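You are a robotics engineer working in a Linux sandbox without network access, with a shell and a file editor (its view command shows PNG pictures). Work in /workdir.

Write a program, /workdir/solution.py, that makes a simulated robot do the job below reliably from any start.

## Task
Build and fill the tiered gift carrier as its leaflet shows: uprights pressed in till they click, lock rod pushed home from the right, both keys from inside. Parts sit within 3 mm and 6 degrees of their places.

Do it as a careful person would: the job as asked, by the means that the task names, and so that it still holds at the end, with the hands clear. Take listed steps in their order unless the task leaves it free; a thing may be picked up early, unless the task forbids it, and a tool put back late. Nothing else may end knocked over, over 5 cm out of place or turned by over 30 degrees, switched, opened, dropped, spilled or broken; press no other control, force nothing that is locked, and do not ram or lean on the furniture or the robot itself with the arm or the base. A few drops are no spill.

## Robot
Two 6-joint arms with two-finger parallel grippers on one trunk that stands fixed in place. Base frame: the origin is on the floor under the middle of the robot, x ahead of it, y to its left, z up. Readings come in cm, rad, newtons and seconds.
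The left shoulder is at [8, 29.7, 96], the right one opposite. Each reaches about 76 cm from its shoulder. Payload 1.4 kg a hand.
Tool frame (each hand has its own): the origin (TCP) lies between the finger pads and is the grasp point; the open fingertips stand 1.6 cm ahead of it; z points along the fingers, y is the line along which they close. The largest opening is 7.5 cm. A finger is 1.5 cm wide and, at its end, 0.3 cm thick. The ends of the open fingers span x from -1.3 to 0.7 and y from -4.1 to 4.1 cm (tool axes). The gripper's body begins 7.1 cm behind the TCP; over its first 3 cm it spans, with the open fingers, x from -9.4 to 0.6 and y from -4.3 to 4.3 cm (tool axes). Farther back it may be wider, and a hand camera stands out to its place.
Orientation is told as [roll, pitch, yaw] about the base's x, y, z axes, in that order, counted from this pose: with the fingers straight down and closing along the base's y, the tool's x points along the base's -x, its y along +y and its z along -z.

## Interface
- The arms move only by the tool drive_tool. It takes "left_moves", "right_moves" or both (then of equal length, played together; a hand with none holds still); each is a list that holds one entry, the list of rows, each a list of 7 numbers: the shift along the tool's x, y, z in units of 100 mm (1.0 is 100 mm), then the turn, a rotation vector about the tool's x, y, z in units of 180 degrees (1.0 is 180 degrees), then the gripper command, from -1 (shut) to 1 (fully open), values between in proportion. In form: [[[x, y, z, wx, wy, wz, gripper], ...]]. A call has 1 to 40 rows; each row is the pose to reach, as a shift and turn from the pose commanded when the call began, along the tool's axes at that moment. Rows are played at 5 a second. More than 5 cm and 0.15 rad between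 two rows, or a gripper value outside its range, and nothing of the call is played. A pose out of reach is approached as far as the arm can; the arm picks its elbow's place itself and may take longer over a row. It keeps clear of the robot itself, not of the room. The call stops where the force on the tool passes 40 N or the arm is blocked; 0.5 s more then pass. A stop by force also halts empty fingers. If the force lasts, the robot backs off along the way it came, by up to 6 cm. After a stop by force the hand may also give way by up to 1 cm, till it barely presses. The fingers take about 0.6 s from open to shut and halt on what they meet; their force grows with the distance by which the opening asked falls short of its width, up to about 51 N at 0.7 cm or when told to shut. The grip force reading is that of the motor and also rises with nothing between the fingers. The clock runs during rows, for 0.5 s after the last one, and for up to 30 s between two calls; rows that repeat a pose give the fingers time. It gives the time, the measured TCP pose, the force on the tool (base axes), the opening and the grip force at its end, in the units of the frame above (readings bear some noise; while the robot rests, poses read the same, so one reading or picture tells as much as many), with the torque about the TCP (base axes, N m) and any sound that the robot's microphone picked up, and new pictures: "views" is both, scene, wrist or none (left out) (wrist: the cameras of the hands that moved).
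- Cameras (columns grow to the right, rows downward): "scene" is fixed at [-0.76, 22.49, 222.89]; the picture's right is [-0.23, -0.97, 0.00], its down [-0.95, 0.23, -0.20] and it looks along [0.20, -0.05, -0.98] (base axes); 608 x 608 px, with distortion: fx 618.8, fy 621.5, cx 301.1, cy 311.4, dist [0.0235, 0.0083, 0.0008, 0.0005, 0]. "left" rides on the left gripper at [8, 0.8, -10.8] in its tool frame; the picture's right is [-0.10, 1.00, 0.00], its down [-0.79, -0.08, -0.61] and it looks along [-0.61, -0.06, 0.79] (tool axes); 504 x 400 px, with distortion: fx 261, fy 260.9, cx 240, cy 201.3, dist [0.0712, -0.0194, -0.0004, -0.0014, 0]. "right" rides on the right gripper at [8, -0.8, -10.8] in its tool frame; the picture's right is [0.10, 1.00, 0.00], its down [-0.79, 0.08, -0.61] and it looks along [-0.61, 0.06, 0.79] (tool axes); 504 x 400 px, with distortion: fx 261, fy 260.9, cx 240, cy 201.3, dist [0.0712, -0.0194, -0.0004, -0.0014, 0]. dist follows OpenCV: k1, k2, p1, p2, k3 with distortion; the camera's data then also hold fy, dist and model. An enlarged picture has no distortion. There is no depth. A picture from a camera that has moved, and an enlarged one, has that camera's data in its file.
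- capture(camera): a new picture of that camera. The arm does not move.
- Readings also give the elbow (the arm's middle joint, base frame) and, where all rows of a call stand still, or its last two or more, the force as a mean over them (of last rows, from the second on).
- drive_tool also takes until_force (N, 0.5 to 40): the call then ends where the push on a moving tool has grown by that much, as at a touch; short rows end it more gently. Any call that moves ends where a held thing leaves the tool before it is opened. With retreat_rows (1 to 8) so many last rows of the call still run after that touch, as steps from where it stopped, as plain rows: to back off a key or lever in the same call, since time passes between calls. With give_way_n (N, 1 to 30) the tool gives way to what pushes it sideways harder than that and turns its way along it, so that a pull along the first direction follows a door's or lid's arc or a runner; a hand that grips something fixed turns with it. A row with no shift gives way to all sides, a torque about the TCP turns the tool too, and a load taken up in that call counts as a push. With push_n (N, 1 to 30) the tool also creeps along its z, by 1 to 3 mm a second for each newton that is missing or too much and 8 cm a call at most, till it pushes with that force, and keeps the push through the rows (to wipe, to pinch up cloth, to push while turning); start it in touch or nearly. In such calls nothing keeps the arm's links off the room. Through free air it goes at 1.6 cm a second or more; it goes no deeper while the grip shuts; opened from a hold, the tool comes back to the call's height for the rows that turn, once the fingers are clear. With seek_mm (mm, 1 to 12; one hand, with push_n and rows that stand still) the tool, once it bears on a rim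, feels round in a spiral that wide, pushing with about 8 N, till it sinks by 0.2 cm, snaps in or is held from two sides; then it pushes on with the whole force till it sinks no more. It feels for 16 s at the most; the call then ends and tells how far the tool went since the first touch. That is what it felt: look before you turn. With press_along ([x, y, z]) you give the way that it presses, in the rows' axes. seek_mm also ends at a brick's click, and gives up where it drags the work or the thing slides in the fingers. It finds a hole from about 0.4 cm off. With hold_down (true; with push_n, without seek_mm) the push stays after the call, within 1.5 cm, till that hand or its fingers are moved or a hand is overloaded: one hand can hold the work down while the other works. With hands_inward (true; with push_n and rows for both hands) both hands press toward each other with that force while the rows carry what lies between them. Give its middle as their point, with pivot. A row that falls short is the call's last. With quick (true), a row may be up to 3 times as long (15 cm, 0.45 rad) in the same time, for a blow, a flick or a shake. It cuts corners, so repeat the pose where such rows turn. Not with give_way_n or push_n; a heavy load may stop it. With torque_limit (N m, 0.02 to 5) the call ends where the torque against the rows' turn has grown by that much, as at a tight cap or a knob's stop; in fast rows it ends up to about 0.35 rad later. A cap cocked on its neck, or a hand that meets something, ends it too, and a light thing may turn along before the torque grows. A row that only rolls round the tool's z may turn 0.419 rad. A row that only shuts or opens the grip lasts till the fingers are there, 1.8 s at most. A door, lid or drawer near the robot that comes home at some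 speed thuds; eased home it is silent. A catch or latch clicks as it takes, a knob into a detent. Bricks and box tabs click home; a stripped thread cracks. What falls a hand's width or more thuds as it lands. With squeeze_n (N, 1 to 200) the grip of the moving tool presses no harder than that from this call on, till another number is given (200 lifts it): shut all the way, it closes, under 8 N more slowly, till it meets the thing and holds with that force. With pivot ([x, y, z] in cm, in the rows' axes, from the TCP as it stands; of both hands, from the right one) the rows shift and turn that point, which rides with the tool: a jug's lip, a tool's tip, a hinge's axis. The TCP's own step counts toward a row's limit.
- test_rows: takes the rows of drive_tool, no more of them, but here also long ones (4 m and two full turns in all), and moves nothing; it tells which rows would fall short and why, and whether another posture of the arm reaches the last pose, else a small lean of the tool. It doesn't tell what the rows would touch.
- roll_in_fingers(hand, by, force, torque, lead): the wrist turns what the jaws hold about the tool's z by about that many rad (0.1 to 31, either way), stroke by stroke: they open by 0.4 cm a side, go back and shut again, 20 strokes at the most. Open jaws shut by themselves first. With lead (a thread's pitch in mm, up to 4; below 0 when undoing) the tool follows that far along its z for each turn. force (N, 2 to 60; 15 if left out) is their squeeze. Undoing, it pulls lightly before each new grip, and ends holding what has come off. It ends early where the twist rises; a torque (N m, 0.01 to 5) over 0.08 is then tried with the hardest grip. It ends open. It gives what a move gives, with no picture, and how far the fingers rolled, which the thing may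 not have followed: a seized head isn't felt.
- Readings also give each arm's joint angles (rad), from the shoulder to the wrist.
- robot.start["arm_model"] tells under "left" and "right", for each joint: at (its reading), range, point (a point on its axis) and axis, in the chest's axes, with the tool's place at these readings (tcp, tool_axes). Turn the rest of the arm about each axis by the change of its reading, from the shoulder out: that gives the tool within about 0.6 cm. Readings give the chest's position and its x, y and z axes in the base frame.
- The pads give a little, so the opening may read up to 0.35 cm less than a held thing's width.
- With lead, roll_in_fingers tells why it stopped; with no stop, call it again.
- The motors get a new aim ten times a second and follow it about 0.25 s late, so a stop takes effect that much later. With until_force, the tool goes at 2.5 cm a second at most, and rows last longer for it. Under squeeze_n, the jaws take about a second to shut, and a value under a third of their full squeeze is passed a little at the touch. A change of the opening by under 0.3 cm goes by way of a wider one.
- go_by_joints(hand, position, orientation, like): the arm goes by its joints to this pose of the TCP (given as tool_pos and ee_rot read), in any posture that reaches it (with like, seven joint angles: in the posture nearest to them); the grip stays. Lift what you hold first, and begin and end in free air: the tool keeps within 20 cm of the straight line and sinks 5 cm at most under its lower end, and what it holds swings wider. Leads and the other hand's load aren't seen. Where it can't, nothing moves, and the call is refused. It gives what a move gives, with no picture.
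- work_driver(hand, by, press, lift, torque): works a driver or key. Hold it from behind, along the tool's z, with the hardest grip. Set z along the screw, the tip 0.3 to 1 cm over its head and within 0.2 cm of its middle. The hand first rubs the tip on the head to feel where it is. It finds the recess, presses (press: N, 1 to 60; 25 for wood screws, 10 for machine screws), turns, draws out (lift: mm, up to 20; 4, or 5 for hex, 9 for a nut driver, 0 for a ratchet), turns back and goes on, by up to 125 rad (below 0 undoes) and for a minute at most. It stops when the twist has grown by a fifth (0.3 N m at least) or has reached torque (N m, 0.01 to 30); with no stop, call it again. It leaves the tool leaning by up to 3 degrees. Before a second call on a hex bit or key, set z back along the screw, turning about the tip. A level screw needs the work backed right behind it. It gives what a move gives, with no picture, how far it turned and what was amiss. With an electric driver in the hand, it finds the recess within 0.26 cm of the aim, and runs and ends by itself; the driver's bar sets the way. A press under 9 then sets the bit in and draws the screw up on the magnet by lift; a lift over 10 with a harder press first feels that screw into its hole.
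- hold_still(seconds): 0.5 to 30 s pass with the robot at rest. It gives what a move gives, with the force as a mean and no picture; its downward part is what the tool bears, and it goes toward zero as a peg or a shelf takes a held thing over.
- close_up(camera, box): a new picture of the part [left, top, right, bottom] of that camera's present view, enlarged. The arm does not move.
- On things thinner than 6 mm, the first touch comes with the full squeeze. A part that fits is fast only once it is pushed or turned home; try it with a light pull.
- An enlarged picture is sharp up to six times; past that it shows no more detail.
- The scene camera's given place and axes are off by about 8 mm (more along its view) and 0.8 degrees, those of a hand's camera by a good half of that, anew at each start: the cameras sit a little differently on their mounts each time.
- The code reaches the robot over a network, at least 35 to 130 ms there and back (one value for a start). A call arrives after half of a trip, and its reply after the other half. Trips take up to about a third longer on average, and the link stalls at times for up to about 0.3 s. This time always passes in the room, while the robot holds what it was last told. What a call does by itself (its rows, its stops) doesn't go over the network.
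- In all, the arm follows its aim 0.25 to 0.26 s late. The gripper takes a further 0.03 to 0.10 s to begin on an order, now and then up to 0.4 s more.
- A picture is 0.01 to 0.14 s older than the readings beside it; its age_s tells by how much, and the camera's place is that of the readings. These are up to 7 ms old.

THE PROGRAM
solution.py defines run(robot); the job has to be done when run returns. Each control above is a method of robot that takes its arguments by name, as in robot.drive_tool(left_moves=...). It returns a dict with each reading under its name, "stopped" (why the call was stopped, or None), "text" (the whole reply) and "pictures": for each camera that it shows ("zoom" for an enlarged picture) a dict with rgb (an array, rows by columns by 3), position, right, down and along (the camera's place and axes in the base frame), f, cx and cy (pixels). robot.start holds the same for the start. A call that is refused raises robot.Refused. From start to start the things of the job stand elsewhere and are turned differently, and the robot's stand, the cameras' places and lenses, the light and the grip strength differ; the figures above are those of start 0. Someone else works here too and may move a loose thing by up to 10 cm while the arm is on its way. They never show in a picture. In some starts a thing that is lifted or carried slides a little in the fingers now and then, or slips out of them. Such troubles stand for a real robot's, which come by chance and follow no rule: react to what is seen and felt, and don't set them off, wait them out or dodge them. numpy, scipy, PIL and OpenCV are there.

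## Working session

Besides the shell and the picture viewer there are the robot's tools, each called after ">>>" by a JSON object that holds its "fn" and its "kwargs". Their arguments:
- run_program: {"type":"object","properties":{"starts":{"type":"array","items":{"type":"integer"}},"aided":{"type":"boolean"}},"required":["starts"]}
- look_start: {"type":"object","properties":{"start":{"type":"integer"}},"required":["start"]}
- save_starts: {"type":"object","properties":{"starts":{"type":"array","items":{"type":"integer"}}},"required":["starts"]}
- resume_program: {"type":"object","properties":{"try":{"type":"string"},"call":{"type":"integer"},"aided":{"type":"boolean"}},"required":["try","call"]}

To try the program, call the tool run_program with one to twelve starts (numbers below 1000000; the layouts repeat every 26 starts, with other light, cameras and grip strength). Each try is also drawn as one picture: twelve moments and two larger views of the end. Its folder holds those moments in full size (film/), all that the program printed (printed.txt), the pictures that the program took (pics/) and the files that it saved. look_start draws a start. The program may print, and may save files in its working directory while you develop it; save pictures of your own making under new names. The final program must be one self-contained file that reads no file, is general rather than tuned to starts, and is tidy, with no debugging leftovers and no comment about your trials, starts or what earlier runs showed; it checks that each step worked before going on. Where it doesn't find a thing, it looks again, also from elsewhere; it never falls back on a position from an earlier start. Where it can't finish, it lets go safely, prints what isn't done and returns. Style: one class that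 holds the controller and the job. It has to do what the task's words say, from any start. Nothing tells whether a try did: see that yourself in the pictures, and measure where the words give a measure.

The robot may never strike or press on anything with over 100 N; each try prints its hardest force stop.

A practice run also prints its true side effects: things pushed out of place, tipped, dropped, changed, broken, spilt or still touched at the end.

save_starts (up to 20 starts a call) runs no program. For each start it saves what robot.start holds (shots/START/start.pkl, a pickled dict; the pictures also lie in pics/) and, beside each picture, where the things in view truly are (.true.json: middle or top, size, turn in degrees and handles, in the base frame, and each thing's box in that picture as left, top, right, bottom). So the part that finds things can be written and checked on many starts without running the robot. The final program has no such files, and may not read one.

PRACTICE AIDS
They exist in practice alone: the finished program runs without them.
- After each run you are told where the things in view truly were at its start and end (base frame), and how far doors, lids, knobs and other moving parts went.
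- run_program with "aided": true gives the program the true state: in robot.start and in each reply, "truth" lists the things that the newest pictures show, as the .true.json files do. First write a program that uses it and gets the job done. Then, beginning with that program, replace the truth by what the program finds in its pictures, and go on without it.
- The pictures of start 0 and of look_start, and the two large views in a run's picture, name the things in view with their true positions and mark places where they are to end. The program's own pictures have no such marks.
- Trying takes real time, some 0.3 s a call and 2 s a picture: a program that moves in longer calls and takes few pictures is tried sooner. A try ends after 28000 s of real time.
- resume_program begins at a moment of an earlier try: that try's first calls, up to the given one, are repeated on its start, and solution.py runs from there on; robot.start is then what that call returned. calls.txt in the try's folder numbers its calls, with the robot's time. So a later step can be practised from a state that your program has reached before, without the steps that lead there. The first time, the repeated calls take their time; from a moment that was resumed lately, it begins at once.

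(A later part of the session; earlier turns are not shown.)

>>> {"fn": "run_program", "kwargs": {"starts": [281,256,257,258,259,260,261,262,263,264,265,266]}}

```text
start 281: the program ran to its end; ended at 1467 s after 984 calls; force stops 0; side effects: none; picture: runs/052_start281/film.png
truly, at the start (base frame, cm): carrier base middle [55.0, 8.5, 75.2], turned -87.0 degrees; round-welled tray middle [53.5, 31.0, 76.2], turned -87.0 degrees; slotted tray middle [54.8, -14.5, 76.2], turned 116.0 degrees; little tea tin middle [42.8, 32.4, 75.3], turned -12.0 degrees; little tea tin middle [41.5, 40.5, 75.3], turned 139.0 degrees; little tea tin middle [41.6, 50.3, 75.3], turned 14.0 degrees; little tea tin middle [70.4, 54.0, 75.3], turned 175.0 degrees; wrapped tea finger middle [49.1, -29.4, 75.1], turned -108.0 degrees; wrapped tea finger middle [44.5, -38.6, 75.1], turned -45.0 degrees; wrapped tea finger middle [60.2, -37.0, 75.1], turned 172.0 degrees; carrier lid middle [68.4, 31.4, 75.7], turned -93.0 degrees; lock rod middle [68.5, -13.3, 74.5], turned -88.0 degrees; carrier handle bar middle [68.1, 10.2, 74.6], turned -81.0 degrees; brass handle key middle [40.8, -19.8, 74.8], turned 87.0 degrees; brass handle key middle [40.2, -28.9, 74.8], turned -64.0 degrees; carrier upright middle [42.0, 16.7, 74.6], turned -91.0 degrees
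truly, at the end (base frame, cm): carrier base middle [55.5, 8.4, 75.2], turned -85.0 degrees; round-welled tray middle [55.6, 8.4, 78.1], turned -85.0 degrees; slotted tray middle [55.6, 8.4, 82.0], turned 95.0 degrees; little tea tin middle [57.8, 12.2, 78.1], turned -35.0 degrees; little tea tin middle [52.7, 11.7, 78.1], turned 98.0 degrees; little tea tin middle [58.4, 5.0, 78.1], turned -30.0 degrees; little tea tin middle [53.3, 4.7, 78.1], turned 150.0 degrees; carrier lid middle [55.6, 8.3, 85.3], turned -85.0 degrees; lock rod middle [55.6, 7.8, 85.8], turned -85.0 degrees; carrier handle bar middle [55.5, 8.4, 91.2], turned -85.0 degrees; brass handle key middle [54.8, 16.9, 92.6], turned 94.0 degrees; brass handle key middle [56.3, -0.1, 92.6], turned -85.0 degrees; carrier upright middle [54.7, 17.1, 84.0], turned -85.0 degrees; carrier upright middle [56.3, -0.2, 84.0], turned 95.0 degrees
bringing the bar forward: something has been moved
right upright: stopped in row 12 (right hand): the held thing left the tool; the commanded pose is now the measured one
The carrier is built.

start 256: the program ran to its end; ended at 1347 s after 870 calls; force stops 0; side effects: none; picture: runs/052_start256/film.png
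truly, at the start (base frame, cm): carrier base middle [43.1, 7.1, 75.2], turned -86.0 degrees; round-welled tray middle [43.1, 33.9, 76.2], turned -92.0 degrees; slotted tray middle [42.5, -14.9, 76.2], turned -94.0 degrees; little tea tin middle [38.4, 56.2, 75.3], turned 122.0 degrees; little tea tin middle [32.0, 43.6, 75.3], turned -85.0 degrees; little tea tin middle [55.6, 55.0, 75.3], turned -19.0 degrees; little tea tin middle [62.1, 47.3, 75.3], turned -81.0 degrees; wrapped tea finger middle [43.8, -43.8, 75.1], turned -96.0 degrees; wrapped tea finger middle [31.0, -35.1, 75.1], turned 17.0 degrees; wrapped tea finger middle [54.9, -19.5, 75.1], turned 5.0 degrees; carrier lid middle [58.6, 30.5, 75.7], turned -80.0 degrees; lock rod middle [60.6, -17.5, 74.5], turned -90.0 degrees; carrier handle bar middle [60.9, 7.8, 74.6], turned -96.0 degrees; brass handle key middle [31.7, -17.0, 74.8], turned 129.0 degrees; brass handle key middle [42.0, -32.1, 74.8], turned -60.0 degrees; carrier upright middle [30.3, 22.6, 74.6], turned -95.0 degrees
truly, at the end (base frame, cm): carrier base middle [43.1, 7.1, 75.2], turned -86.0 degrees; round-welled tray middle [43.0, 7.0, 78.1], turned 94.0 degrees; slotted tray middle [43.0, 7.0, 82.0], turned -86.0 degrees; little tea tin middle [45.4, 10.7, 78.1], turned -141.0 degrees; little tea tin middle [45.9, 3.7, 78.1], turned 174.0 degrees; little tea tin middle [40.1, 10.4, 78.1], turned -42.0 degrees; wrapped tea finger middle [43.2, 2.4, 81.8], turned -86.0 degrees; carrier lid middle [43.0, 7.0, 85.3], turned -85.0 degrees; lock rod middle [43.2, 6.4, 85.8], turned -86.0 degrees; carrier handle bar middle [43.1, 7.1, 91.2], turned -86.0 degrees; brass handle key middle [43.7, -1.4, 92.6], turned -82.0 degrees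; brass handle key middle [42.3, 15.6, 92.6], turned 94.0 degrees; carrier upright middle [42.4, 15.7, 84.0], turned -86.0 degrees; carrier upright middle [43.7, -1.6, 84.0], turned 95.0 degrees
left tea finger: it does not sit in its place
The carrier is built.

start 257: the program ran to its end; ended at 1518 s after 913 calls; force stops 0; side effects: none; picture: runs/052_start257/film.png
truly, at the start (base frame, cm): carrier base middle [37.8, -8.1, 75.2], turned -89.0 degrees; round-welled tray middle [38.0, 15.5, 76.2], turned -90.0 degrees; slotted tray middle [42.1, -30.3, 76.2], turned -104.0 degrees; little tea tin middle [47.1, 28.7, 75.3], turned -86.0 degrees; little tea tin middle [27.4, 21.9, 75.3], turned -119.0 degrees; little tea tin middle [34.8, 33.4, 75.3], turned -169.0 degrees; little tea tin middle [56.7, 39.2, 75.3], turned 174.0 degrees; wrapped tea finger middle [41.8, -46.7, 75.1], turned 9.0 degrees; wrapped tea finger middle [53.8, -47.4, 75.1], turned 73.0 degrees; carrier lid middle [52.7, 14.7, 75.7], turned -90.0 degrees; lock rod middle [56.6, -32.5, 74.5], turned -94.0 degrees; carrier handle bar middle [54.1, -6.0, 74.6], turned -78.0 degrees; brass handle key middle [26.9, -37.9, 74.8], turned -84.0 degrees; brass handle key middle [31.5, -36.0, 74.8], turned -75.0 degrees; carrier upright middle [24.7, 5.0, 74.6], turned -94.0 degrees; carrier upright middle [27.2, -17.3, 74.6], turned -89.0 degrees
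truly, at the end (base frame, cm): carrier base middle [37.7, -8.4, 75.2], turned -88.0 degrees; round-welled tray middle [37.7, -8.4, 78.1], turned -88.0 degrees; slotted tray middle [37.7, -8.3, 82.0], turned -88.0 degrees; little tea tin middle [40.2, -4.8, 78.1], turned -131.0 degrees; little tea tin middle [40.5, -11.9, 78.1], turned -34.0 degrees; little tea tin middle [35.0, -4.9, 78.1], turned -174.0 degrees; little tea tin middle [35.1, -12.0, 78.1], turned 90.0 degrees; wrapped tea finger middle [37.4, -3.8, 81.8], turned 92.0 degrees; carrier lid middle [37.6, -8.3, 85.3], turned -88.0 degrees; lock rod middle [37.7, -9.0, 85.8], turned -88.0 degrees; carrier handle bar middle [37.6, -8.4, 91.2], turned -88.0 degrees; brass handle key middle [38.0, -16.9, 92.6], turned -88.0 degrees; brass handle key middle [37.5, 0.1, 92.6], turned 89.0 degrees; carrier upright middle [38.0, -17.0, 84.0], turned 92.0 degrees; carrier upright middle [37.4, 0.3, 84.0], turned 92.0 degrees
back left tin: stopped in row 9 (left hand): the held thing left the tool; the commanded pose is now the measured one
back right tin: stopped in row 14 (left hand): the held thing left the tool; the commanded pose is now the measured one
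handle bar: stopped in row 8 (left hand): the held thing left the tool; the commanded pose is now the measured one
The carrier is built.

start 258: the program ran to its end; ended at 1273 s after 862 calls; force stops 0; side effects: none; picture: runs/052_start258/film.png
truly, at the start (base frame, cm): carrier base middle [46.6, 6.4, 75.2], turned -84.0 degrees; round-welled tray middle [43.5, 30.1, 76.2], turned -92.0 degrees; slotted tray middle [46.1, -15.9, 76.2], turned 7.0 degrees; little tea tin middle [61.0, 48.2, 75.3], turned 87.0 degrees; little tea tin middle [43.2, 46.4, 75.3], turned -156.0 degrees; little tea tin middle [34.0, 53.5, 75.3], turned -125.0 degrees; little tea tin middle [31.8, 39.9, 75.3], turned -42.0 degrees; wrapped tea finger middle [42.2, -32.6, 75.1], turned -56.0 degrees; wrapped tea finger middle [51.2, -38.4, 75.1], turned -1.0 degrees; wrapped tea finger middle [60.0, -36.0, 75.1], turned 24.0 degrees; carrier lid middle [60.2, 30.7, 75.7], turned -87.0 degrees; lock rod middle [62.0, -16.8, 74.5], turned -88.0 degrees; carrier handle bar middle [58.6, 9.1, 74.6], turned -89.0 degrees; brass handle key middle [31.8, -27.8, 74.8], turned 28.0 degrees; brass handle key middle [34.0, -32.9, 74.8], turned -81.0 degrees; carrier upright middle [31.2, 17.5, 74.6], turned -85.0 degrees
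truly, at the end (base frame, cm): carrier base middle [46.6, 6.2, 75.2], turned -84.0 degrees; round-welled tray middle [46.7, 6.2, 78.1], turned -84.0 degrees; slotted tray middle [46.7, 6.3, 82.0], turned 96.0 degrees; little tea tin middle [44.4, 2.5, 78.1], turned 66.0 degrees; little tea tin middle [43.7, 9.5, 78.1], turned -177.0 degrees; little tea tin middle [49.6, 3.0, 78.1], turned -148.0 degrees; little tea tin middle [48.9, 10.0, 78.1], turned 89.0 degrees; wrapped tea finger middle [47.2, 1.7, 81.8], turned 96.0 degrees; carrier lid middle [46.7, 6.3, 85.3], turned -84.0 degrees; lock rod middle [46.8, 5.6, 85.8], turned -84.0 degrees; carrier handle bar middle [46.6, 6.2, 91.2], turned -84.0 degrees; brass handle key middle [45.7, 14.7, 92.6], turned 96.0 degrees; brass handle key middle [47.4, -2.3, 92.6], turned -84.0 degrees; carrier upright middle [45.7, 14.8, 84.0], turned -85.0 degrees; carrier upright middle [47.5, -2.4, 84.0], turned 96.0 degrees
The carrier is built.

start 259: the program ran to its end; ended at 1457 s after 883 calls; force stops 0; side effects: none; picture: runs/052_start259/film.png
truly, at the start (base frame, cm): carrier base middle [44.9, 14.1, 75.2], turned -81.0 degrees; round-welled tray middle [42.6, 36.2, 76.2], turned -85.0 degrees; slotted tray middle [42.4, -13.8, 76.2], turned -88.0 degrees; little tea tin middle [43.4, 49.5, 75.3], turned -69.0 degrees; little tea tin middle [62.1, 58.4, 75.3], turned 151.0 degrees; little tea tin middle [40.3, 58.0, 75.3], turned 58.0 degrees; little tea tin middle [51.7, 50.2, 75.3], turned 50.0 degrees; wrapped tea finger middle [45.5, -32.0, 75.1], turned 78.0 degrees; wrapped tea finger middle [39.8, -25.4, 75.1], turned 92.0 degrees; wrapped tea finger middle [56.3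, -32.0, 75.1], turned -67.0 degrees; carrier lid middle [58.7, 36.0, 75.7], turned -86.0 degrees; lock rod middle [57.4, -13.0, 74.5], turned -89.0 degrees; carrier handle bar middle [59.2, 11.6, 74.6], turned -88.0 degrees; brass handle key middle [30.8, -12.9, 74.8], turned 49.0 degrees; brass handle key middle [31.2, -19.6, 74.8], turned 83.0 degrees; carrier upright middle [31.6, 26.1, 74.6], turned -89.0 degrees
truly, at the end (base frame, cm): carrier base middle [44.8, 14.0, 75.2], turned -81.0 degrees; round-welled tray middle [44.9, 14.0, 78.1], turned 99.0 degrees; slotted tray middle [44.9, 14.0, 82.0], turned -80.0 degrees; little tea tin middle [46.9, 17.9, 78.1], turned -134.0 degrees; little tea tin middle [41.8, 17.0, 78.1], turned 132.0 degrees; little tea tin middle [48.1, 10.9, 78.1], turned 5.0 degrees; little tea tin middle [42.8, 10.1, 78.1], turned -180.0 degrees; wrapped tea finger middle [44.1, 18.4, 81.8], turned -80.0 degrees; carrier lid middle [44.9, 14.0, 85.3], turned -80.0 degrees; lock rod middle [45.0, 13.4, 85.8], turned -81.0 degrees; carrier handle bar middle [44.9, 14.0, 91.2], turned -81.0 degrees; brass handle key middle [43.5, 22.4, 92.6], turned 99.0 degrees; brass handle key middle [46.2, 5.6, 92.6], turned -79.0 degrees; carrier upright middle [43.4, 22.5, 84.0], turned -80.0 degrees; carrier upright middle [46.2, 5.4, 84.0], turned 99.0 degrees
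left upright: something has been moved
The carrier is built.

start 260: the program ran to its end; ended at 1628 s after 960 calls; force stops 0; side effects: none; picture: runs/052_start260/film.png
truly, at the start (base frame, cm): carrier base middle [39.2, 11.8, 75.2], turned -101.0 degrees; round-welled tray middle [37.5, 35.0, 76.2], turned -90.0 degrees; slotted tray middle [41.1, -11.0, 76.2], turned -3.0 degrees; little tea tin middle [41.8, 54.0, 75.3], turned 21.0 degrees; little tea tin middle [34.7, 52.7, 75.3], turned -17.0 degrees; little tea tin middle [58.8, 22.0, 75.3], turned 74.0 degrees; wrapped tea finger middle [34.6, -24.1, 75.1], turned -13.0 degrees; wrapped tea finger middle [40.9, -32.7, 75.1], turned -170.0 degrees; wrapped tea finger middle [47.2, -30.5, 75.1], turned -7.0 degrees; carrier lid middle [53.6, 39.7, 75.7], turned -76.0 degrees; lock rod middle [56.5, -14.4, 74.5], turned -99.0 degrees; carrier handle bar middle [52.6, 13.0, 74.6], turned -90.0 degrees; brass handle key middle [26.5, -15.0, 74.8], turned -113.0 degrees; brass handle key middle [40.4, -22.4, 74.8], turned 20.0 degrees; carrier upright middle [26.1, 26.1, 74.6], turned -86.0 degrees; carrier upright middle [26.0, 3.2, 74.6], turned -89.0 degrees
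truly, at the end (base frame, cm): carrier base middle [39.0, 11.4, 75.2], turned -100.0 degrees; round-welled tray middle [39.1, 11.4, 78.1], turned -100.0 degrees; slotted tray middle [39.1, 11.4, 82.0], turned 80.0 degrees; little tea tin middle [37.1, 15.4, 78.1], turned -43.0 degrees; little tea tin middle [41.0, 7.4, 78.1], turned -57.0 degrees; little tea tin middle [35.9, 8.4, 78.1], turned 71.0 degrees; carrier lid middle [39.1, 11.4, 85.3], turned -100.0 degrees; lock rod middle [39.0, 10.8, 85.8], turned -100.0 degrees; carrier handle bar middle [39.0, 11.5, 91.2], turned -100.0 degrees; brass handle key middle [37.5, 3.0, 92.6], turned -98.0 degrees; brass handle key middle [40.5, 19.9, 92.6], turned 81.0 degrees; carrier upright middle [37.5, 2.9, 84.0], turned 80.0 degrees; carrier upright middle [40.5, 20.0, 84.0], turned 81.0 degrees
The carrier is built.

start 261: the program ran to its end; ended at 1443 s after 910 calls; force stops 0; side effects: none; picture: runs/052_start261/film.png
truly, at the start (base frame, cm): carrier base middle [45.4, -11.0, 75.2], turned -87.0 degrees; round-welled tray middle [43.4, 13.0, 76.2], turned -87.0 degrees; slotted tray middle [45.7, -32.9, 76.2], turned 1.0 degrees; little tea tin middle [44.9, 29.5, 75.3], turned -175.0 degrees; little tea tin middle [39.8, 39.4, 75.3], turned -145.0 degrees; little tea tin middle [32.3, 14.2, 75.3], turned -136.0 degrees; little tea tin middle [65.3, 34.8, 75.3], turned -110.0 degrees; wrapped tea finger middle [44.3, -49.9, 75.1], turned -156.0 degrees; wrapped tea finger middle [45.4, -60.3, 75.1], turned -60.0 degrees; wrapped tea finger middle [51.8, -48.3, 75.1], turned -8.0 degrees; carrier lid middle [59.1, 15.5, 75.7], turned -82.0 degrees; lock rod middle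 [59.7, -37.0, 74.5], turned -86.0 degrees; carrier handle bar middle [59.5, -8.3, 74.6], turned -89.0 degrees; brass handle key middle [36.8, -43.0, 74.8], turned -28.0 degrees; brass handle key middle [29.1, -47.7, 74.8], turned -33.0 degrees; carrier upright middle [31.6, -1.3, 74.6], turned -83.0 degrees
truly, at the end (base frame, cm): carrier base middle [45.3, -11.0, 75.2], turned -87.0 degrees; round-welled tray middle [45.2, -10.9, 78.1], turned -87.0 degrees; slotted tray middle [45.2, -11.0, 82.0], turned 93.0 degrees; little tea tin middle [47.7, -7.3, 78.1], turned 149.0 degrees; little tea tin middle [42.5, -7.5, 78.1], turned 134.0 degrees; little tea tin middle [47.9, -14.3, 78.1], turned 82.0 degrees; carrier lid middle [45.3, -11.0, 85.3], turned -87.0 degrees; lock rod middle [45.3, -11.6, 85.8], turned -86.0 degrees; carrier handle bar middle [45.3, -10.9, 91.2], turned -87.0 degrees; brass handle key middle [44.9, -2.4, 92.6], turned 93.0 degrees; brass handle key middle [45.7, -19.5, 92.6], turned -83.0 degrees; carrier upright middle [44.8, -2.3, 84.0], turned 93.0 degrees; carrier upright middle [45.7, -19.6, 84.0], turned 93.0 degrees
middle tea finger: it has slipped from the jaws
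lock rod: it has slipped from the jaws
The carrier is built.

start 262: the program ran to its end; ended at 1726 s after 986 calls; force stops 0; side effects: none; picture: runs/052_start262/film.png
truly, at the start (base frame, cm): carrier base middle [38.6, 13.8, 75.2], turned -96.0 degrees; round-welled tray middle [38.0, 35.5, 76.2], turned -90.0 degrees; slotted tray middle [38.6, -10.0, 76.2], turned -93.0 degrees; little tea tin middle [26.3, 60.0, 75.3], turned -155.0 degrees; little tea tin middle [38.7, 49.7, 75.3], turned 65.0 degrees; little tea tin middle [50.7, 54.1, 75.3], turned 5.0 degrees; little tea tin middle [34.2, 60.5, 75.3], turned 57.0 degrees; wrapped tea finger middle [28.7, -34.2, 75.1], turned 101.0 degrees; wrapped tea finger middle [48.5, -5.1, 75.1], turned 6.0 degrees; wrapped tea finger middle [40.6, -26.5, 75.1], turned -108.0 degrees; carrier lid middle [52.6, 38.2, 75.7], turned -93.0 degrees; lock rod middle [55.4, -8.8, 74.5], turned -89.0 degrees; carrier handle bar middle [52.1, 15.4, 74.6], turned -104.0 degrees; brass handle key middle [27.2, -14.0, 74.8], turned 1.0 degrees; brass handle key middle [25.5, -21.8, 74.8], turned -24.0 degrees; carrier upright middle [26.2, 29.1, 74.6], turned -98.0 degrees
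truly, at the end (base frame, cm): carrier base middle [38.6, 13.7, 75.2], turned -95.0 degrees; round-welled tray middle [38.6, 13.7, 78.1], turned 85.0 degrees; slotted tray middle [38.5, 13.7, 82.0], turned -95.0 degrees; little tea tin middle [41.5, 17.1, 78.1], turned -159.0 degrees; little tea tin middle [40.9, 9.9, 78.1], turned -17.0 degrees; little tea tin middle [36.3, 17.6, 78.1], turned -174.0 degrees; little tea tin middle [35.6, 10.4, 78.1], turned 7.0 degrees; wrapped tea finger middle [38.4, 13.8, 81.8], turned 85.0 degrees; carrier lid middle [38.6, 13.7, 85.3], turned -95.0 degrees; lock rod middle [38.5, 13.0, 85.8], turned -96.0 degrees; carrier handle bar middle [38.6, 13.7, 91.2], turned 85.0 degrees; brass handle key middle [39.4, 22.2, 92.6], turned 83.0 degrees; brass handle key middle [37.8, 5.2, 92.6], turned -95.0 degrees; carrier upright middle [39.4, 22.3, 84.0], turned -95.0 degrees; carrier upright middle [37.7, 5.0, 84.0], turned 83.0 degrees
left upright: it has slipped from the jaws
left tea finger: stopped in row 8 (right hand): the held thing left the tool; the commanded pose is now the measured one
left tea finger: stopped in row 12 (right hand): the held thing left the tool; the commanded pose is now the measured one
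left tea finger: stopped in row 8 (right hand): the held thing left the tool; the commanded pose is now the measured one
The carrier is built.

start 263: the program ran to its end; ended at 1356 s after 863 calls; force stops 0; side effects: none; picture: runs/052_start263/film.png
truly, at the start (base frame, cm): carrier base middle [46.3, 6.8, 75.2], turned -94.0 degrees; round-welled tray middle [42.4, 30.2, 76.2], turned -92.0 degrees; slotted tray middle [46.7, -14.9, 76.2], turned -85.0 degrees; little tea tin middle [38.1, 49.8, 75.3], turned 68.0 degrees; little tea tin middle [48.9, 45.4, 75.3], turned -30.0 degrees; little tea tin middle [36.5, 56.5, 75.3], turned -175.0 degrees; little tea tin middle [59.1, 49.8, 75.3], turned 64.0 degrees; wrapped tea finger middle [39.2, -39.9, 75.1], turned -117.0 degrees; wrapped tea finger middle [42.9, -30.0, 75.1], turned 16.0 degrees; wrapped tea finger middle [52.5, -29.6, 75.1], turned -120.0 degrees; carrier lid middle [57.8, 28.9, 75.7], turned -97.0 degrees; lock rod middle [62.5, -16.5, 74.5], turned -93.0 degrees; carrier handle bar middle [58.5, 7.9, 74.6], turned -92.0 degrees; brass handle key middle [36.7, -19.6, 74.8], turned 174.0 degrees; brass handle key middle [30.0, -17.0, 74.8], turned 64.0 degrees; carrier upright middle [31.0, 17.3, 74.6], turned -88.0 degrees
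truly, at the end (base frame, cm): carrier base middle [46.3, 6.8, 75.2], turned -94.0 degrees; round-welled tray middle [46.3, 6.8, 78.1], turned -94.0 degrees; slotted tray middle [46.2, 6.8, 82.0], turned -94.0 degrees; little tea tin middle [43.5, 3.4, 78.1], turned 34.0 degrees; little tea tin middle [43.9, 10.5, 78.1], turned 165.0 degrees; little tea tin middle [48.6, 3.1, 78.1], turned 126.0 degrees; carrier lid middle [46.3, 6.8, 85.3], turned -94.0 degrees; lock rod middle [46.3, 6.2, 85.8], turned -94.0 degrees; carrier handle bar middle [46.3, 6.8, 91.2], turned -94.0 degrees; brass handle key middle [45.7, -1.7, 92.6], turned -91.0 degrees; brass handle key middle [47.0, 15.3, 92.6], turned 85.0 degrees; carrier upright middle [46.9, 15.5, 84.0], turned -95.0 degrees; carrier upright middle [45.6, -1.8, 84.0], turned 86.0 degrees
back left tin: stopped in row 9 (left hand): the held thing left the tool; the commanded pose is now the measured one
The carrier is built.

start 264: the program ran to its end; ended at 1524 s after 951 calls; force stops 1, the hardest at 40 N; side effects: none; picture: runs/052_start264/film.png
truly, at the start (base frame, cm): carrier base middle [39.0, -1.0, 75.2], turned -96.0 degrees; round-welled tray middle [38.1, 22.0, 76.2], turned -85.0 degrees; slotted tray middle [37.9, -27.7, 76.2], turned -83.0 degrees; little tea tin middle [26.5, 36.2, 75.3], turned -44.0 degrees; little tea tin middle [28.7, 47.6, 75.3], turned 47.0 degrees; little tea tin middle [50.4, 33.1, 75.3], turned -32.0 degrees; little tea tin middle [43.0, 36.5, 75.3], turned 28.0 degrees; wrapped tea finger middle [48.9, -39.2, 75.1], turned 3.0 degrees; wrapped tea finger middle [35.4, -52.1, 75.1], turned -126.0 degrees; wrapped tea finger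 middle [53.5, -49.8, 75.1], turned 154.0 degrees; carrier lid middle [53.0, 20.5, 75.7], turned -90.0 degrees; lock rod middle [55.9, -27.8, 74.5], turned -84.0 degrees; carrier handle bar middle [53.2, -2.4, 74.6], turned -85.0 degrees; brass handle key middle [24.8, -24.2, 74.8], turned 4.0 degrees; brass handle key middle [35.6, -41.1, 74.8], turned -133.0 degrees; carrier upright middle [26.3, 11.1, 74.6], turned -102.0 degrees
truly, at the end (base frame, cm): carrier base middle [39.0, -1.0, 75.2], turned -96.0 degrees; round-welled tray middle [38.9, -1.0, 78.1], turned -96.0 degrees; slotted tray middle [38.9, -1.0, 82.0], turned 85.0 degrees; little tea tin middle [41.8, 2.4, 78.1], turned 157.0 degrees; little tea tin middle [41.2, -4.8, 78.1], turned -76.0 degrees; little tea tin middle [36.8, 2.8, 78.1], turned -32.0 degrees; little tea tin middle [36.0, -4.3, 78.1], turned 35.0 degrees; wrapped tea finger middle [39.4, 3.5, 81.8], turned 85.0 degrees; carrier lid middle [38.9, -1.0, 85.3], turned -96.0 degrees; lock rod middle [39.0, -1.6, 85.8], turned -96.0 degrees; carrier handle bar middle [39.0, -1.0, 91.2], turned -96.0 degrees; brass handle key middle [38.2, -9.5, 92.6], turned -95.0 degrees; brass handle key middle [39.9, 7.5, 92.6], turned 84.0 degrees; carrier upright middle [39.8, 7.6, 84.0], turned -95.0 degrees; carrier upright middle [38.1, -9.6, 84.0], turned 84.0 degrees; long top board middle [30.0, 81.0, 74.6], turned -90.0 degrees
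left upright: stopped in row 1 (right hand): the force on the tool passed its limit at 40 N (the readings are from after the stop); the commanded pose is now the measured one
front right tin: stopped in row 10 (left hand): the held thing left the tool; the commanded pose is now the measured one
The carrier is built.

start 265: the program ran to its end; ended at 1745 s after 1082 calls; force stops 0; side effects: none; picture: runs/052_start265/film.png
truly, at the start (base frame, cm): carrier base middle [40.0, 3.9, 75.2], turned -79.0 degrees; round-welled tray middle [38.0, 25.5, 76.2], turned -90.0 degrees; slotted tray middle [41.5, -21.3, 76.2], turned 85.0 degrees; little tea tin middle [38.8, 47.3, 75.3], turned -37.0 degrees; little tea tin middle [30.3, 45.7, 75.3], turned -9.0 degrees; little tea tin middle [35.0, 38.4, 75.3], turned -71.0 degrees; little tea tin middle [46.3, 50.9, 75.3], turned -24.0 degrees; wrapped tea finger middle [34.8, -44.0, 75.1], turned -73.0 degrees; wrapped tea finger middle [46.5, -36.8, 75.1], turned -40.0 degrees; wrapped tea finger middle [28.2, -37.1, 75.1], turned 90.0 degrees; carrier lid middle [54.9, 26.5, 75.7], turned -93.0 degrees; lock rod middle [55.8, -22.1, 74.5], turned -79.0 degrees; carrier handle bar middle [55.2, 4.7, 74.6], turned -87.0 degrees; brass handle key middle [38.6, -33.9, 74.8], turned -173.0 degrees; brass handle key middle [24.9, -46.1, 74.8], turned -153.0 degrees; carrier upright middle [24.8, 14.8, 74.6], turned -89.0 degrees
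truly, at the end (base frame, cm): carrier base middle [39.9, 4.1, 75.2], turned -79.0 degrees; round-welled tray middle [39.9, 4.0, 78.1], turned -79.0 degrees; slotted tray middle [39.9, 4.0, 82.0], turned 101.0 degrees; little tea tin middle [41.7, 8.1, 78.1], turned -101.0 degrees; little tea tin middle [43.2, 1.0, 78.1], turned -110.0 degrees; little tea tin middle [36.7, 7.0, 78.1], turned -17.0 degrees; little tea tin middle [38.1, 0.1, 78.1], turned -42.0 degrees; carrier lid middle [39.9, 4.0, 85.3], turned -79.0 degrees; lock rod middle [39.9, 3.4, 85.8], turned -79.0 degrees; carrier handle bar middle [40.0, 4.0, 91.2], turned -79.0 degrees; brass handle key middle [38.3, 12.4, 92.6], turned 101.0 degrees; brass handle key middle [41.5, -4.3, 92.6], turned -75.0 degrees; carrier upright middle [38.3, 12.6, 84.0], turned -78.0 degrees; carrier upright middle [41.6, -4.5, 84.0], turned 101.0 degrees
round-welled tray: stopped in row 8 (left hand): the held thing left the tool; the commanded pose is now the measured one
back right tin: stopped in row 4 (left hand): the held thing left the tool; the commanded pose is now the measured one
slotted tray: stopped in row 11 (right hand): the held thing left the tool; the commanded pose is now the measured one
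right tea finger: stopped in row 11 (right hand): the held thing left the tool; the commanded pose is now the measured one
left key: it has slipped from the jaws
The carrier is built.

start 266: the program ran to its end; ended at 1314 s after 882 calls; force stops 0; side effects: none; picture: runs/052_start266/film.png
truly, at the start (base frame, cm): carrier base middle [48.2, -5.3, 75.2], turned -86.0 degrees; round-welled tray middle [48.6, 16.0, 76.2], turned -92.0 degrees; slotted tray middle [49.9, -28.7, 76.2], turned -99.0 degrees; little tea tin middle [59.5, 36.1, 75.3], turned -53.0 degrees; little tea tin middle [68.2, 41.2, 75.3], turned -5.0 degrees; little tea tin middle [42.8, 31.0, 75.3], turned 171.0 degrees; little tea tin middle [36.9, 21.4, 75.3], turned -34.0 degrees; wrapped tea finger middle [51.0, -44.7, 75.1], turned -4.0 degrees; wrapped tea finger middle [43.1, -56.0, 75.1], turned -57.0 degrees; wrapped tea finger middle [60.1, -49.1, 75.1], turned 49.0 degrees; carrier lid middle [63.7, 19.8, 75.7], turned -86.0 degrees; lock rod middle [62.1, -32.0, 74.5], turned -92.0 degrees; carrier handle bar middle [64.0, -1.4, 74.6], turned -83.0 degrees; brass handle key middle [35.8, -35.4, 74.8], turned 138.0 degrees; brass handle key middle [44.6, -44.2, 74.8], turned -66.0 degrees; carrier upright middle [35.8, 5.8, 74.6], turned -94.0 degrees
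truly, at the end (base frame, cm): carrier base middle [48.2, -5.4, 75.2], turned -86.0 degrees; round-welled tray middle [48.2, -5.4, 78.1], turned -86.0 degrees; slotted tray middle [48.2, -5.4, 82.0], turned -86.0 degrees; little tea tin middle [51.0, -8.7, 78.1], turned 119.0 degrees; little tea tin middle [50.6, -1.6, 78.1], turned -75.0 degrees; carrier lid middle [48.2, -5.4, 85.3], turned -86.0 degrees; lock rod middle [48.3, -6.0, 85.8], turned -86.0 degrees; carrier handle bar middle [48.2, -5.4, 91.2], turned 94.0 degrees; brass handle key middle [48.8, -13.9, 92.6], turned -85.0 degrees; brass handle key middle [47.6, 3.2, 92.6], turned 93.0 degrees; carrier upright middle [48.8, -14.0, 84.0], turned 94.0 degrees; carrier upright middle [47.5, 3.3, 84.0], turned 93.0 degrees
handle bar: it has shifted in the jaws
The carrier is built.
```

```bash
cd /workdir && cat tmp/fing.py && python3 tmp/fing.py 052 281:55.5,8.4,0 256:43.1,7.1,0 257:37.7,-8.4,0 258:46.6,6.2,0 259:44.8,14.0,0 260:39.0,11.4,0 261:45.3,-11.0,0 262:38.6,13.7,0 263:46.3,6.8,0 264:39.0,-1.0,0 265:39.9,4.1,0 266:48.2,-5.4,0; cat tmp/pv.py; grep -n -i "stop\|force" runs/052_start264/calls.txt | head
```

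```text
# fing.py run-prefix start:x,y,yaw ... : the last close view of the three fingers in each try
import sys,glob,os,json,cv2,numpy as np
ims=[]
for a in sys.argv[2:]:
    n,xy=a.split(':'); x,y,w=map(float,xy.split(',')); d='/workdir/runs/%s_start%s'%(sys.argv[1],n); best=None; e=np.array([np.cos(np.radians(w)),np.sin(np.radians(w)),0])
    for f in sorted(glob.glob(d+'/pics/*zoom.json'),key=lambda f:int(os.path.basename(f).split('_')[0])):
        p=json.load(open(f)); v=np.array([x,y,82.9])-p['position']
        if np.linalg.norm(v)>28: continue
        z=v@p['along']; u=np.array([v@p['right'],v@p['down']])*p['f']/z+(p['cx'],p['cy'])
        im=cv2.imread(f[:-4]+'png'); H,W=im.shape[:2]
        if z<5 or abs(u[0]-W/2)>0.2*W or abs(u[1]-H/2)>0.25*H: continue
        r=int(p['f']*6.5/z); c=im[max(0,int(u[1])-r//2):int(u[1])+r//2,max(0,int(u[0])-r):int(u[0])+r].astype(float)
        b,g,rr=c.transpose(2,0,1); white=((c.min(2)>0.75*c.max(2))&(c.max(2)>110)).mean(); orange=((rr>1.25*g)&(g>1.5*b)&(rr>110)).mean(); red=((rr>1.6*g)&(g<1.3*b)).mean()
        if white>0.12 and orange>0.04 and red<0.3: best=im,os.path.basename(f)
    im=cv2.resize(best[0],(390,310),interpolation=cv2.INTER_AREA) if best else np.zeros((310,390,3),np.uint8)
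    cv2.putText(im,n+' '+(best[1][:4] if best else ''),(4,18),0,0.6,(0,255,255),2); ims.append(im)
while len(ims)%4: ims.append(ims[0]*0)
cv2.imwrite('/workdir/tmp/a.jpg',np.vstack([np.hstack(ims[k:k+4]) for k in range(0,len(ims),4)]))
# pv.py run height call... : montage of a final run's own pictures by call number
import sys,glob,os,cv2,numpy as np
d=glob.glob('/workdir/runs/%s'%sys.argv[1])[0]; H=int(sys.argv[2])
C=[int(l.split()[0]) for l in open(d+'/calls.txt') if 'close_up' in l]
F=sorted(glob.glob(d+'/pics/*zoom.png'),key=lambda f:int(os.path.basename(f).split('_')[0]))[-len(C):]
ims=[]
for n in map(int,sys.argv[3:]):
    im=cv2.imread(F[C.index(n)]); im=cv2.resize(im,(int(im.shape[1]*H/im.shape[0]),H),interpolation=cv2.INTER_AREA); cv2.putText(im,str(n),(4,16),0,0.6,(0,255,255),2); ims.append(im)
rows=[];row=[]
for im in ims:
    if sum(i.shape[1] for i in row)+im.shape[1]>1500: rows.append(row); row=[]
    row.append(im)
rows.append(row); rows=[np.hstack(r) for r in rows]; W=max(r.shape[1] for r in rows)
cv2.imwrite('/workdir/tmp/a.jpg',np.vstack([np.pad(r,((0,0),(0,W-r.shape[1]),(0,0))) for r in rows]))
```

View /workdir/tmp/a.jpg

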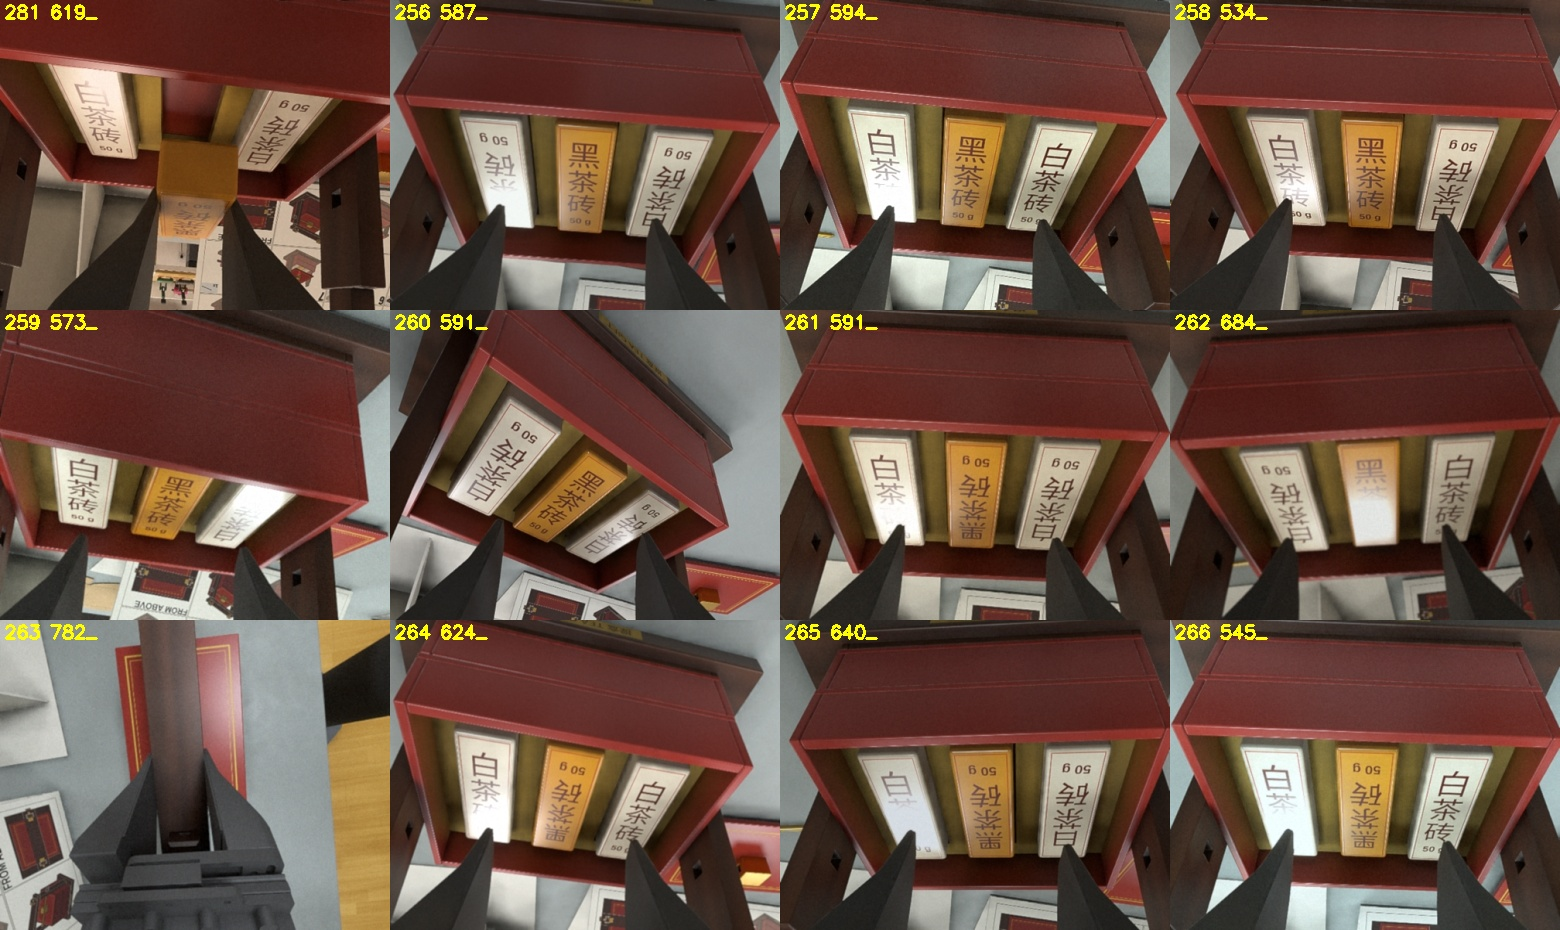

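```bash
cd /workdir; cmp solution.py tmp/final_v5.py && echo same; wc -l solution.py; cat tmp/pv.py; ls runs | tail -15; ls runs/052_start281; grep -n close_up runs/052_start281/calls.txt | awk -F'[: ]+' '{print $2, $3, $4, $5}' | tail -40
```

```text
same
2337 solution.py
# pv.py run height call... : montage of a final run's own pictures by call number
import sys,glob,os,cv2,numpy as np
d=glob.glob('/workdir/runs/%s'%sys.argv[1])[0]; H=int(sys.argv[2])
C=[int(l.split()[0]) for l in open(d+'/calls.txt') if 'close_up' in l]
F=sorted(glob.glob(d+'/pics/*zoom.png'),key=lambda f:int(os.path.basename(f).split('_')[0]))[-len(C):]
ims=[]
for n in map(int,sys.argv[3:]):
    im=cv2.imread(F[C.index(n)]); im=cv2.resize(im,(int(im.shape[1]*H/im.shape[0]),H),interpolation=cv2.INTER_AREA); cv2.putText(im,str(n),(4,16),0,0.6,(0,255,255),2); ims.append(im)
rows=[];row=[]
for im in ims:
    if sum(i.shape[1] for i in row)+im.shape[1]>1500: rows.append(row); row=[]
    row.append(im)
rows.append(row); rows=[np.hstack(r) for r in rows]; W=max(r.shape[1] for r in rows)
cv2.imwrite('/workdir/tmp/a.jpg',np.vstack([np.pad(r,((0,0),(0,W-r.shape[1]),(0,0))) for r in rows]))
051_start255
051_start47
051_start73
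052_start256
052_start257
052_start258
052_start259
052_start260
052_start261
052_start262
052_start263
052_start264
052_start265
052_start266
052_start281
calls.txt
film
film.png
pics
printed.txt
solution.py
837 1289.0 s close_up
838 1289.8 s close_up
843 1297.1 s close_up
844 1297.8 s close_up
848 1305.9 s close_up
849 1306.0 s close_up
850 1306.3 s close_up
852 1307.8 s close_up
861 1315.6 s close_up
864 1323.0 s close_up
868 1325.7 s close_up
869 1326.4 s close_up
872 1328.6 s close_up
873 1328.8 s close_up
882 1335.8 s close_up
883 1336.4 s close_up
889 1347.3 s close_up
890 1348.1 s close_up
902 1357.3 s close_up
903 1357.6 s close_up
907 1363.3 s close_up
908 1364.1 s close_up
916 1387.2 s close_up
917 1387.2 s close_up
918 1388.1 s close_up
920 1389.6 s close_up
928 1396.6 s close_up
932 1411.0 s close_up
933 1411.4 s close_up
934 1412.0 s close_up
939 1415.2 s close_up
940 1415.8 s close_up
951 1423.9 s close_up
952 1424.4 s close_up
957 1431.0 s close_up
958 1432.1 s close_up
975 1446.0 s close_up
976 1446.7 s close_up
980 1452.6 s close_up
981 1453.7 s close_up
```

```bash
cd /workdir; for s in 281 263 264; do echo "== $s"; cat runs/052_start$s/printed.txt | head -40; done; grep -n -i "force" runs/052_start264/calls.txt | grep -i -v until_force | head -10 | cut -c1-400
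```

```text
== 281
bringing the bar forward: something has been moved
right upright: stopped in row 12 (right hand): the held thing left the tool; the commanded pose is now the measured one
The carrier is built.
== 263
back left tin: stopped in row 9 (left hand): the held thing left the tool; the commanded pose is now the measured one
The carrier is built.
== 264
left upright: stopped in row 1 (right hand): the force on the tool passed its limit at 40 N (the readings are from after the stop); the commanded pose is now the measured one
front right tin: stopped in row 10 (left hand): the held thing left the tool; the commanded pose is now the measured one
The carrier is built.
```

```bash
cd /workdir; sed -n 1,3p runs/052_start264/calls.txt | cut -c1-300; grep -n -i "stopped\|passed" runs/052_start264/calls.txt | cut -c1-300 | head -20; echo; grep -n -i "stopped\|passed" runs/052_start263/calls.txt | cut -c1-200 | head; ls runs/052_start281/pics | grep zoom.png | awk -F_ '$1>=612 && $1<=660' | tr '\n' ' '; ls runs/052_start263/pics | grep zoom.png | wc -l; ls runs/052_start263/film
```

```text
1 0.6 s close_up
2 0.9 s close_up
3 6.7 s drive_tool

614_zoom.png 619_zoom.png 621_zoom.png 622_zoom.png 626_zoom.png 627_zoom.png 635_zoom.png 636_zoom.png 641_zoom.png 642_zoom.png 651_zoom.png 652_zoom.png 653_zoom.png 655_zoom.png 288
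00_0s.png
01_69s.png
02_106s.png
03_166s.png
04_235s.png
05_336s.png
06_422s.png
07_599s.png
08_829s.png
09_1024s.png
10_1199s.png
11_1356s.png
```

```bash
cd /workdir; cat > tmp/mont.py <<'E'
import sys,glob,os,cv2,numpy as np
d=sys.argv[1]; H=int(sys.argv[2]); lo,hi,step=map(int,sys.argv[3:6]); out=sys.argv[6]
F=sorted(glob.glob(d+'/pics/*.png'),key=lambda f:int(os.path.basename(f).split('_')[0]))
F=[f for f in F if lo<=int(os.path.basename(f).split('_')[0])<=hi][::step]
ims=[]
for f in F:
    im=cv2.imread(f); im=cv2.resize(im,(int(im.shape[1]*H/im.shape[0]),H),interpolation=cv2.INTER_AREA); cv2.putText(im,os.path.basename(f).split('_')[0],(4,16),0,0.6,(0,255,255),2); ims.append(im)
rows=[];row=[]
for im in ims:
    if sum(i.shape[1] for i in row)+im.shape[1]>1500: rows.append(row); row=[]
    row.append(im)
rows.append(row); rows=[np.hstack(r) for r in rows]; W=max(r.shape[1] for r in rows)
cv2.imwrite(out,np.vstack([np.pad(r,((0,0),(0,W-r.shape[1]),(0,0))) for r in rows]))
E
python3 tmp/mont.py runs/052_start281 200 618 645 1 tmp/a281.jpg; python3 tmp/mont.py runs/052_start263 170 440 640 5 tmp/a263.jpg
```

```text
(no output)
```

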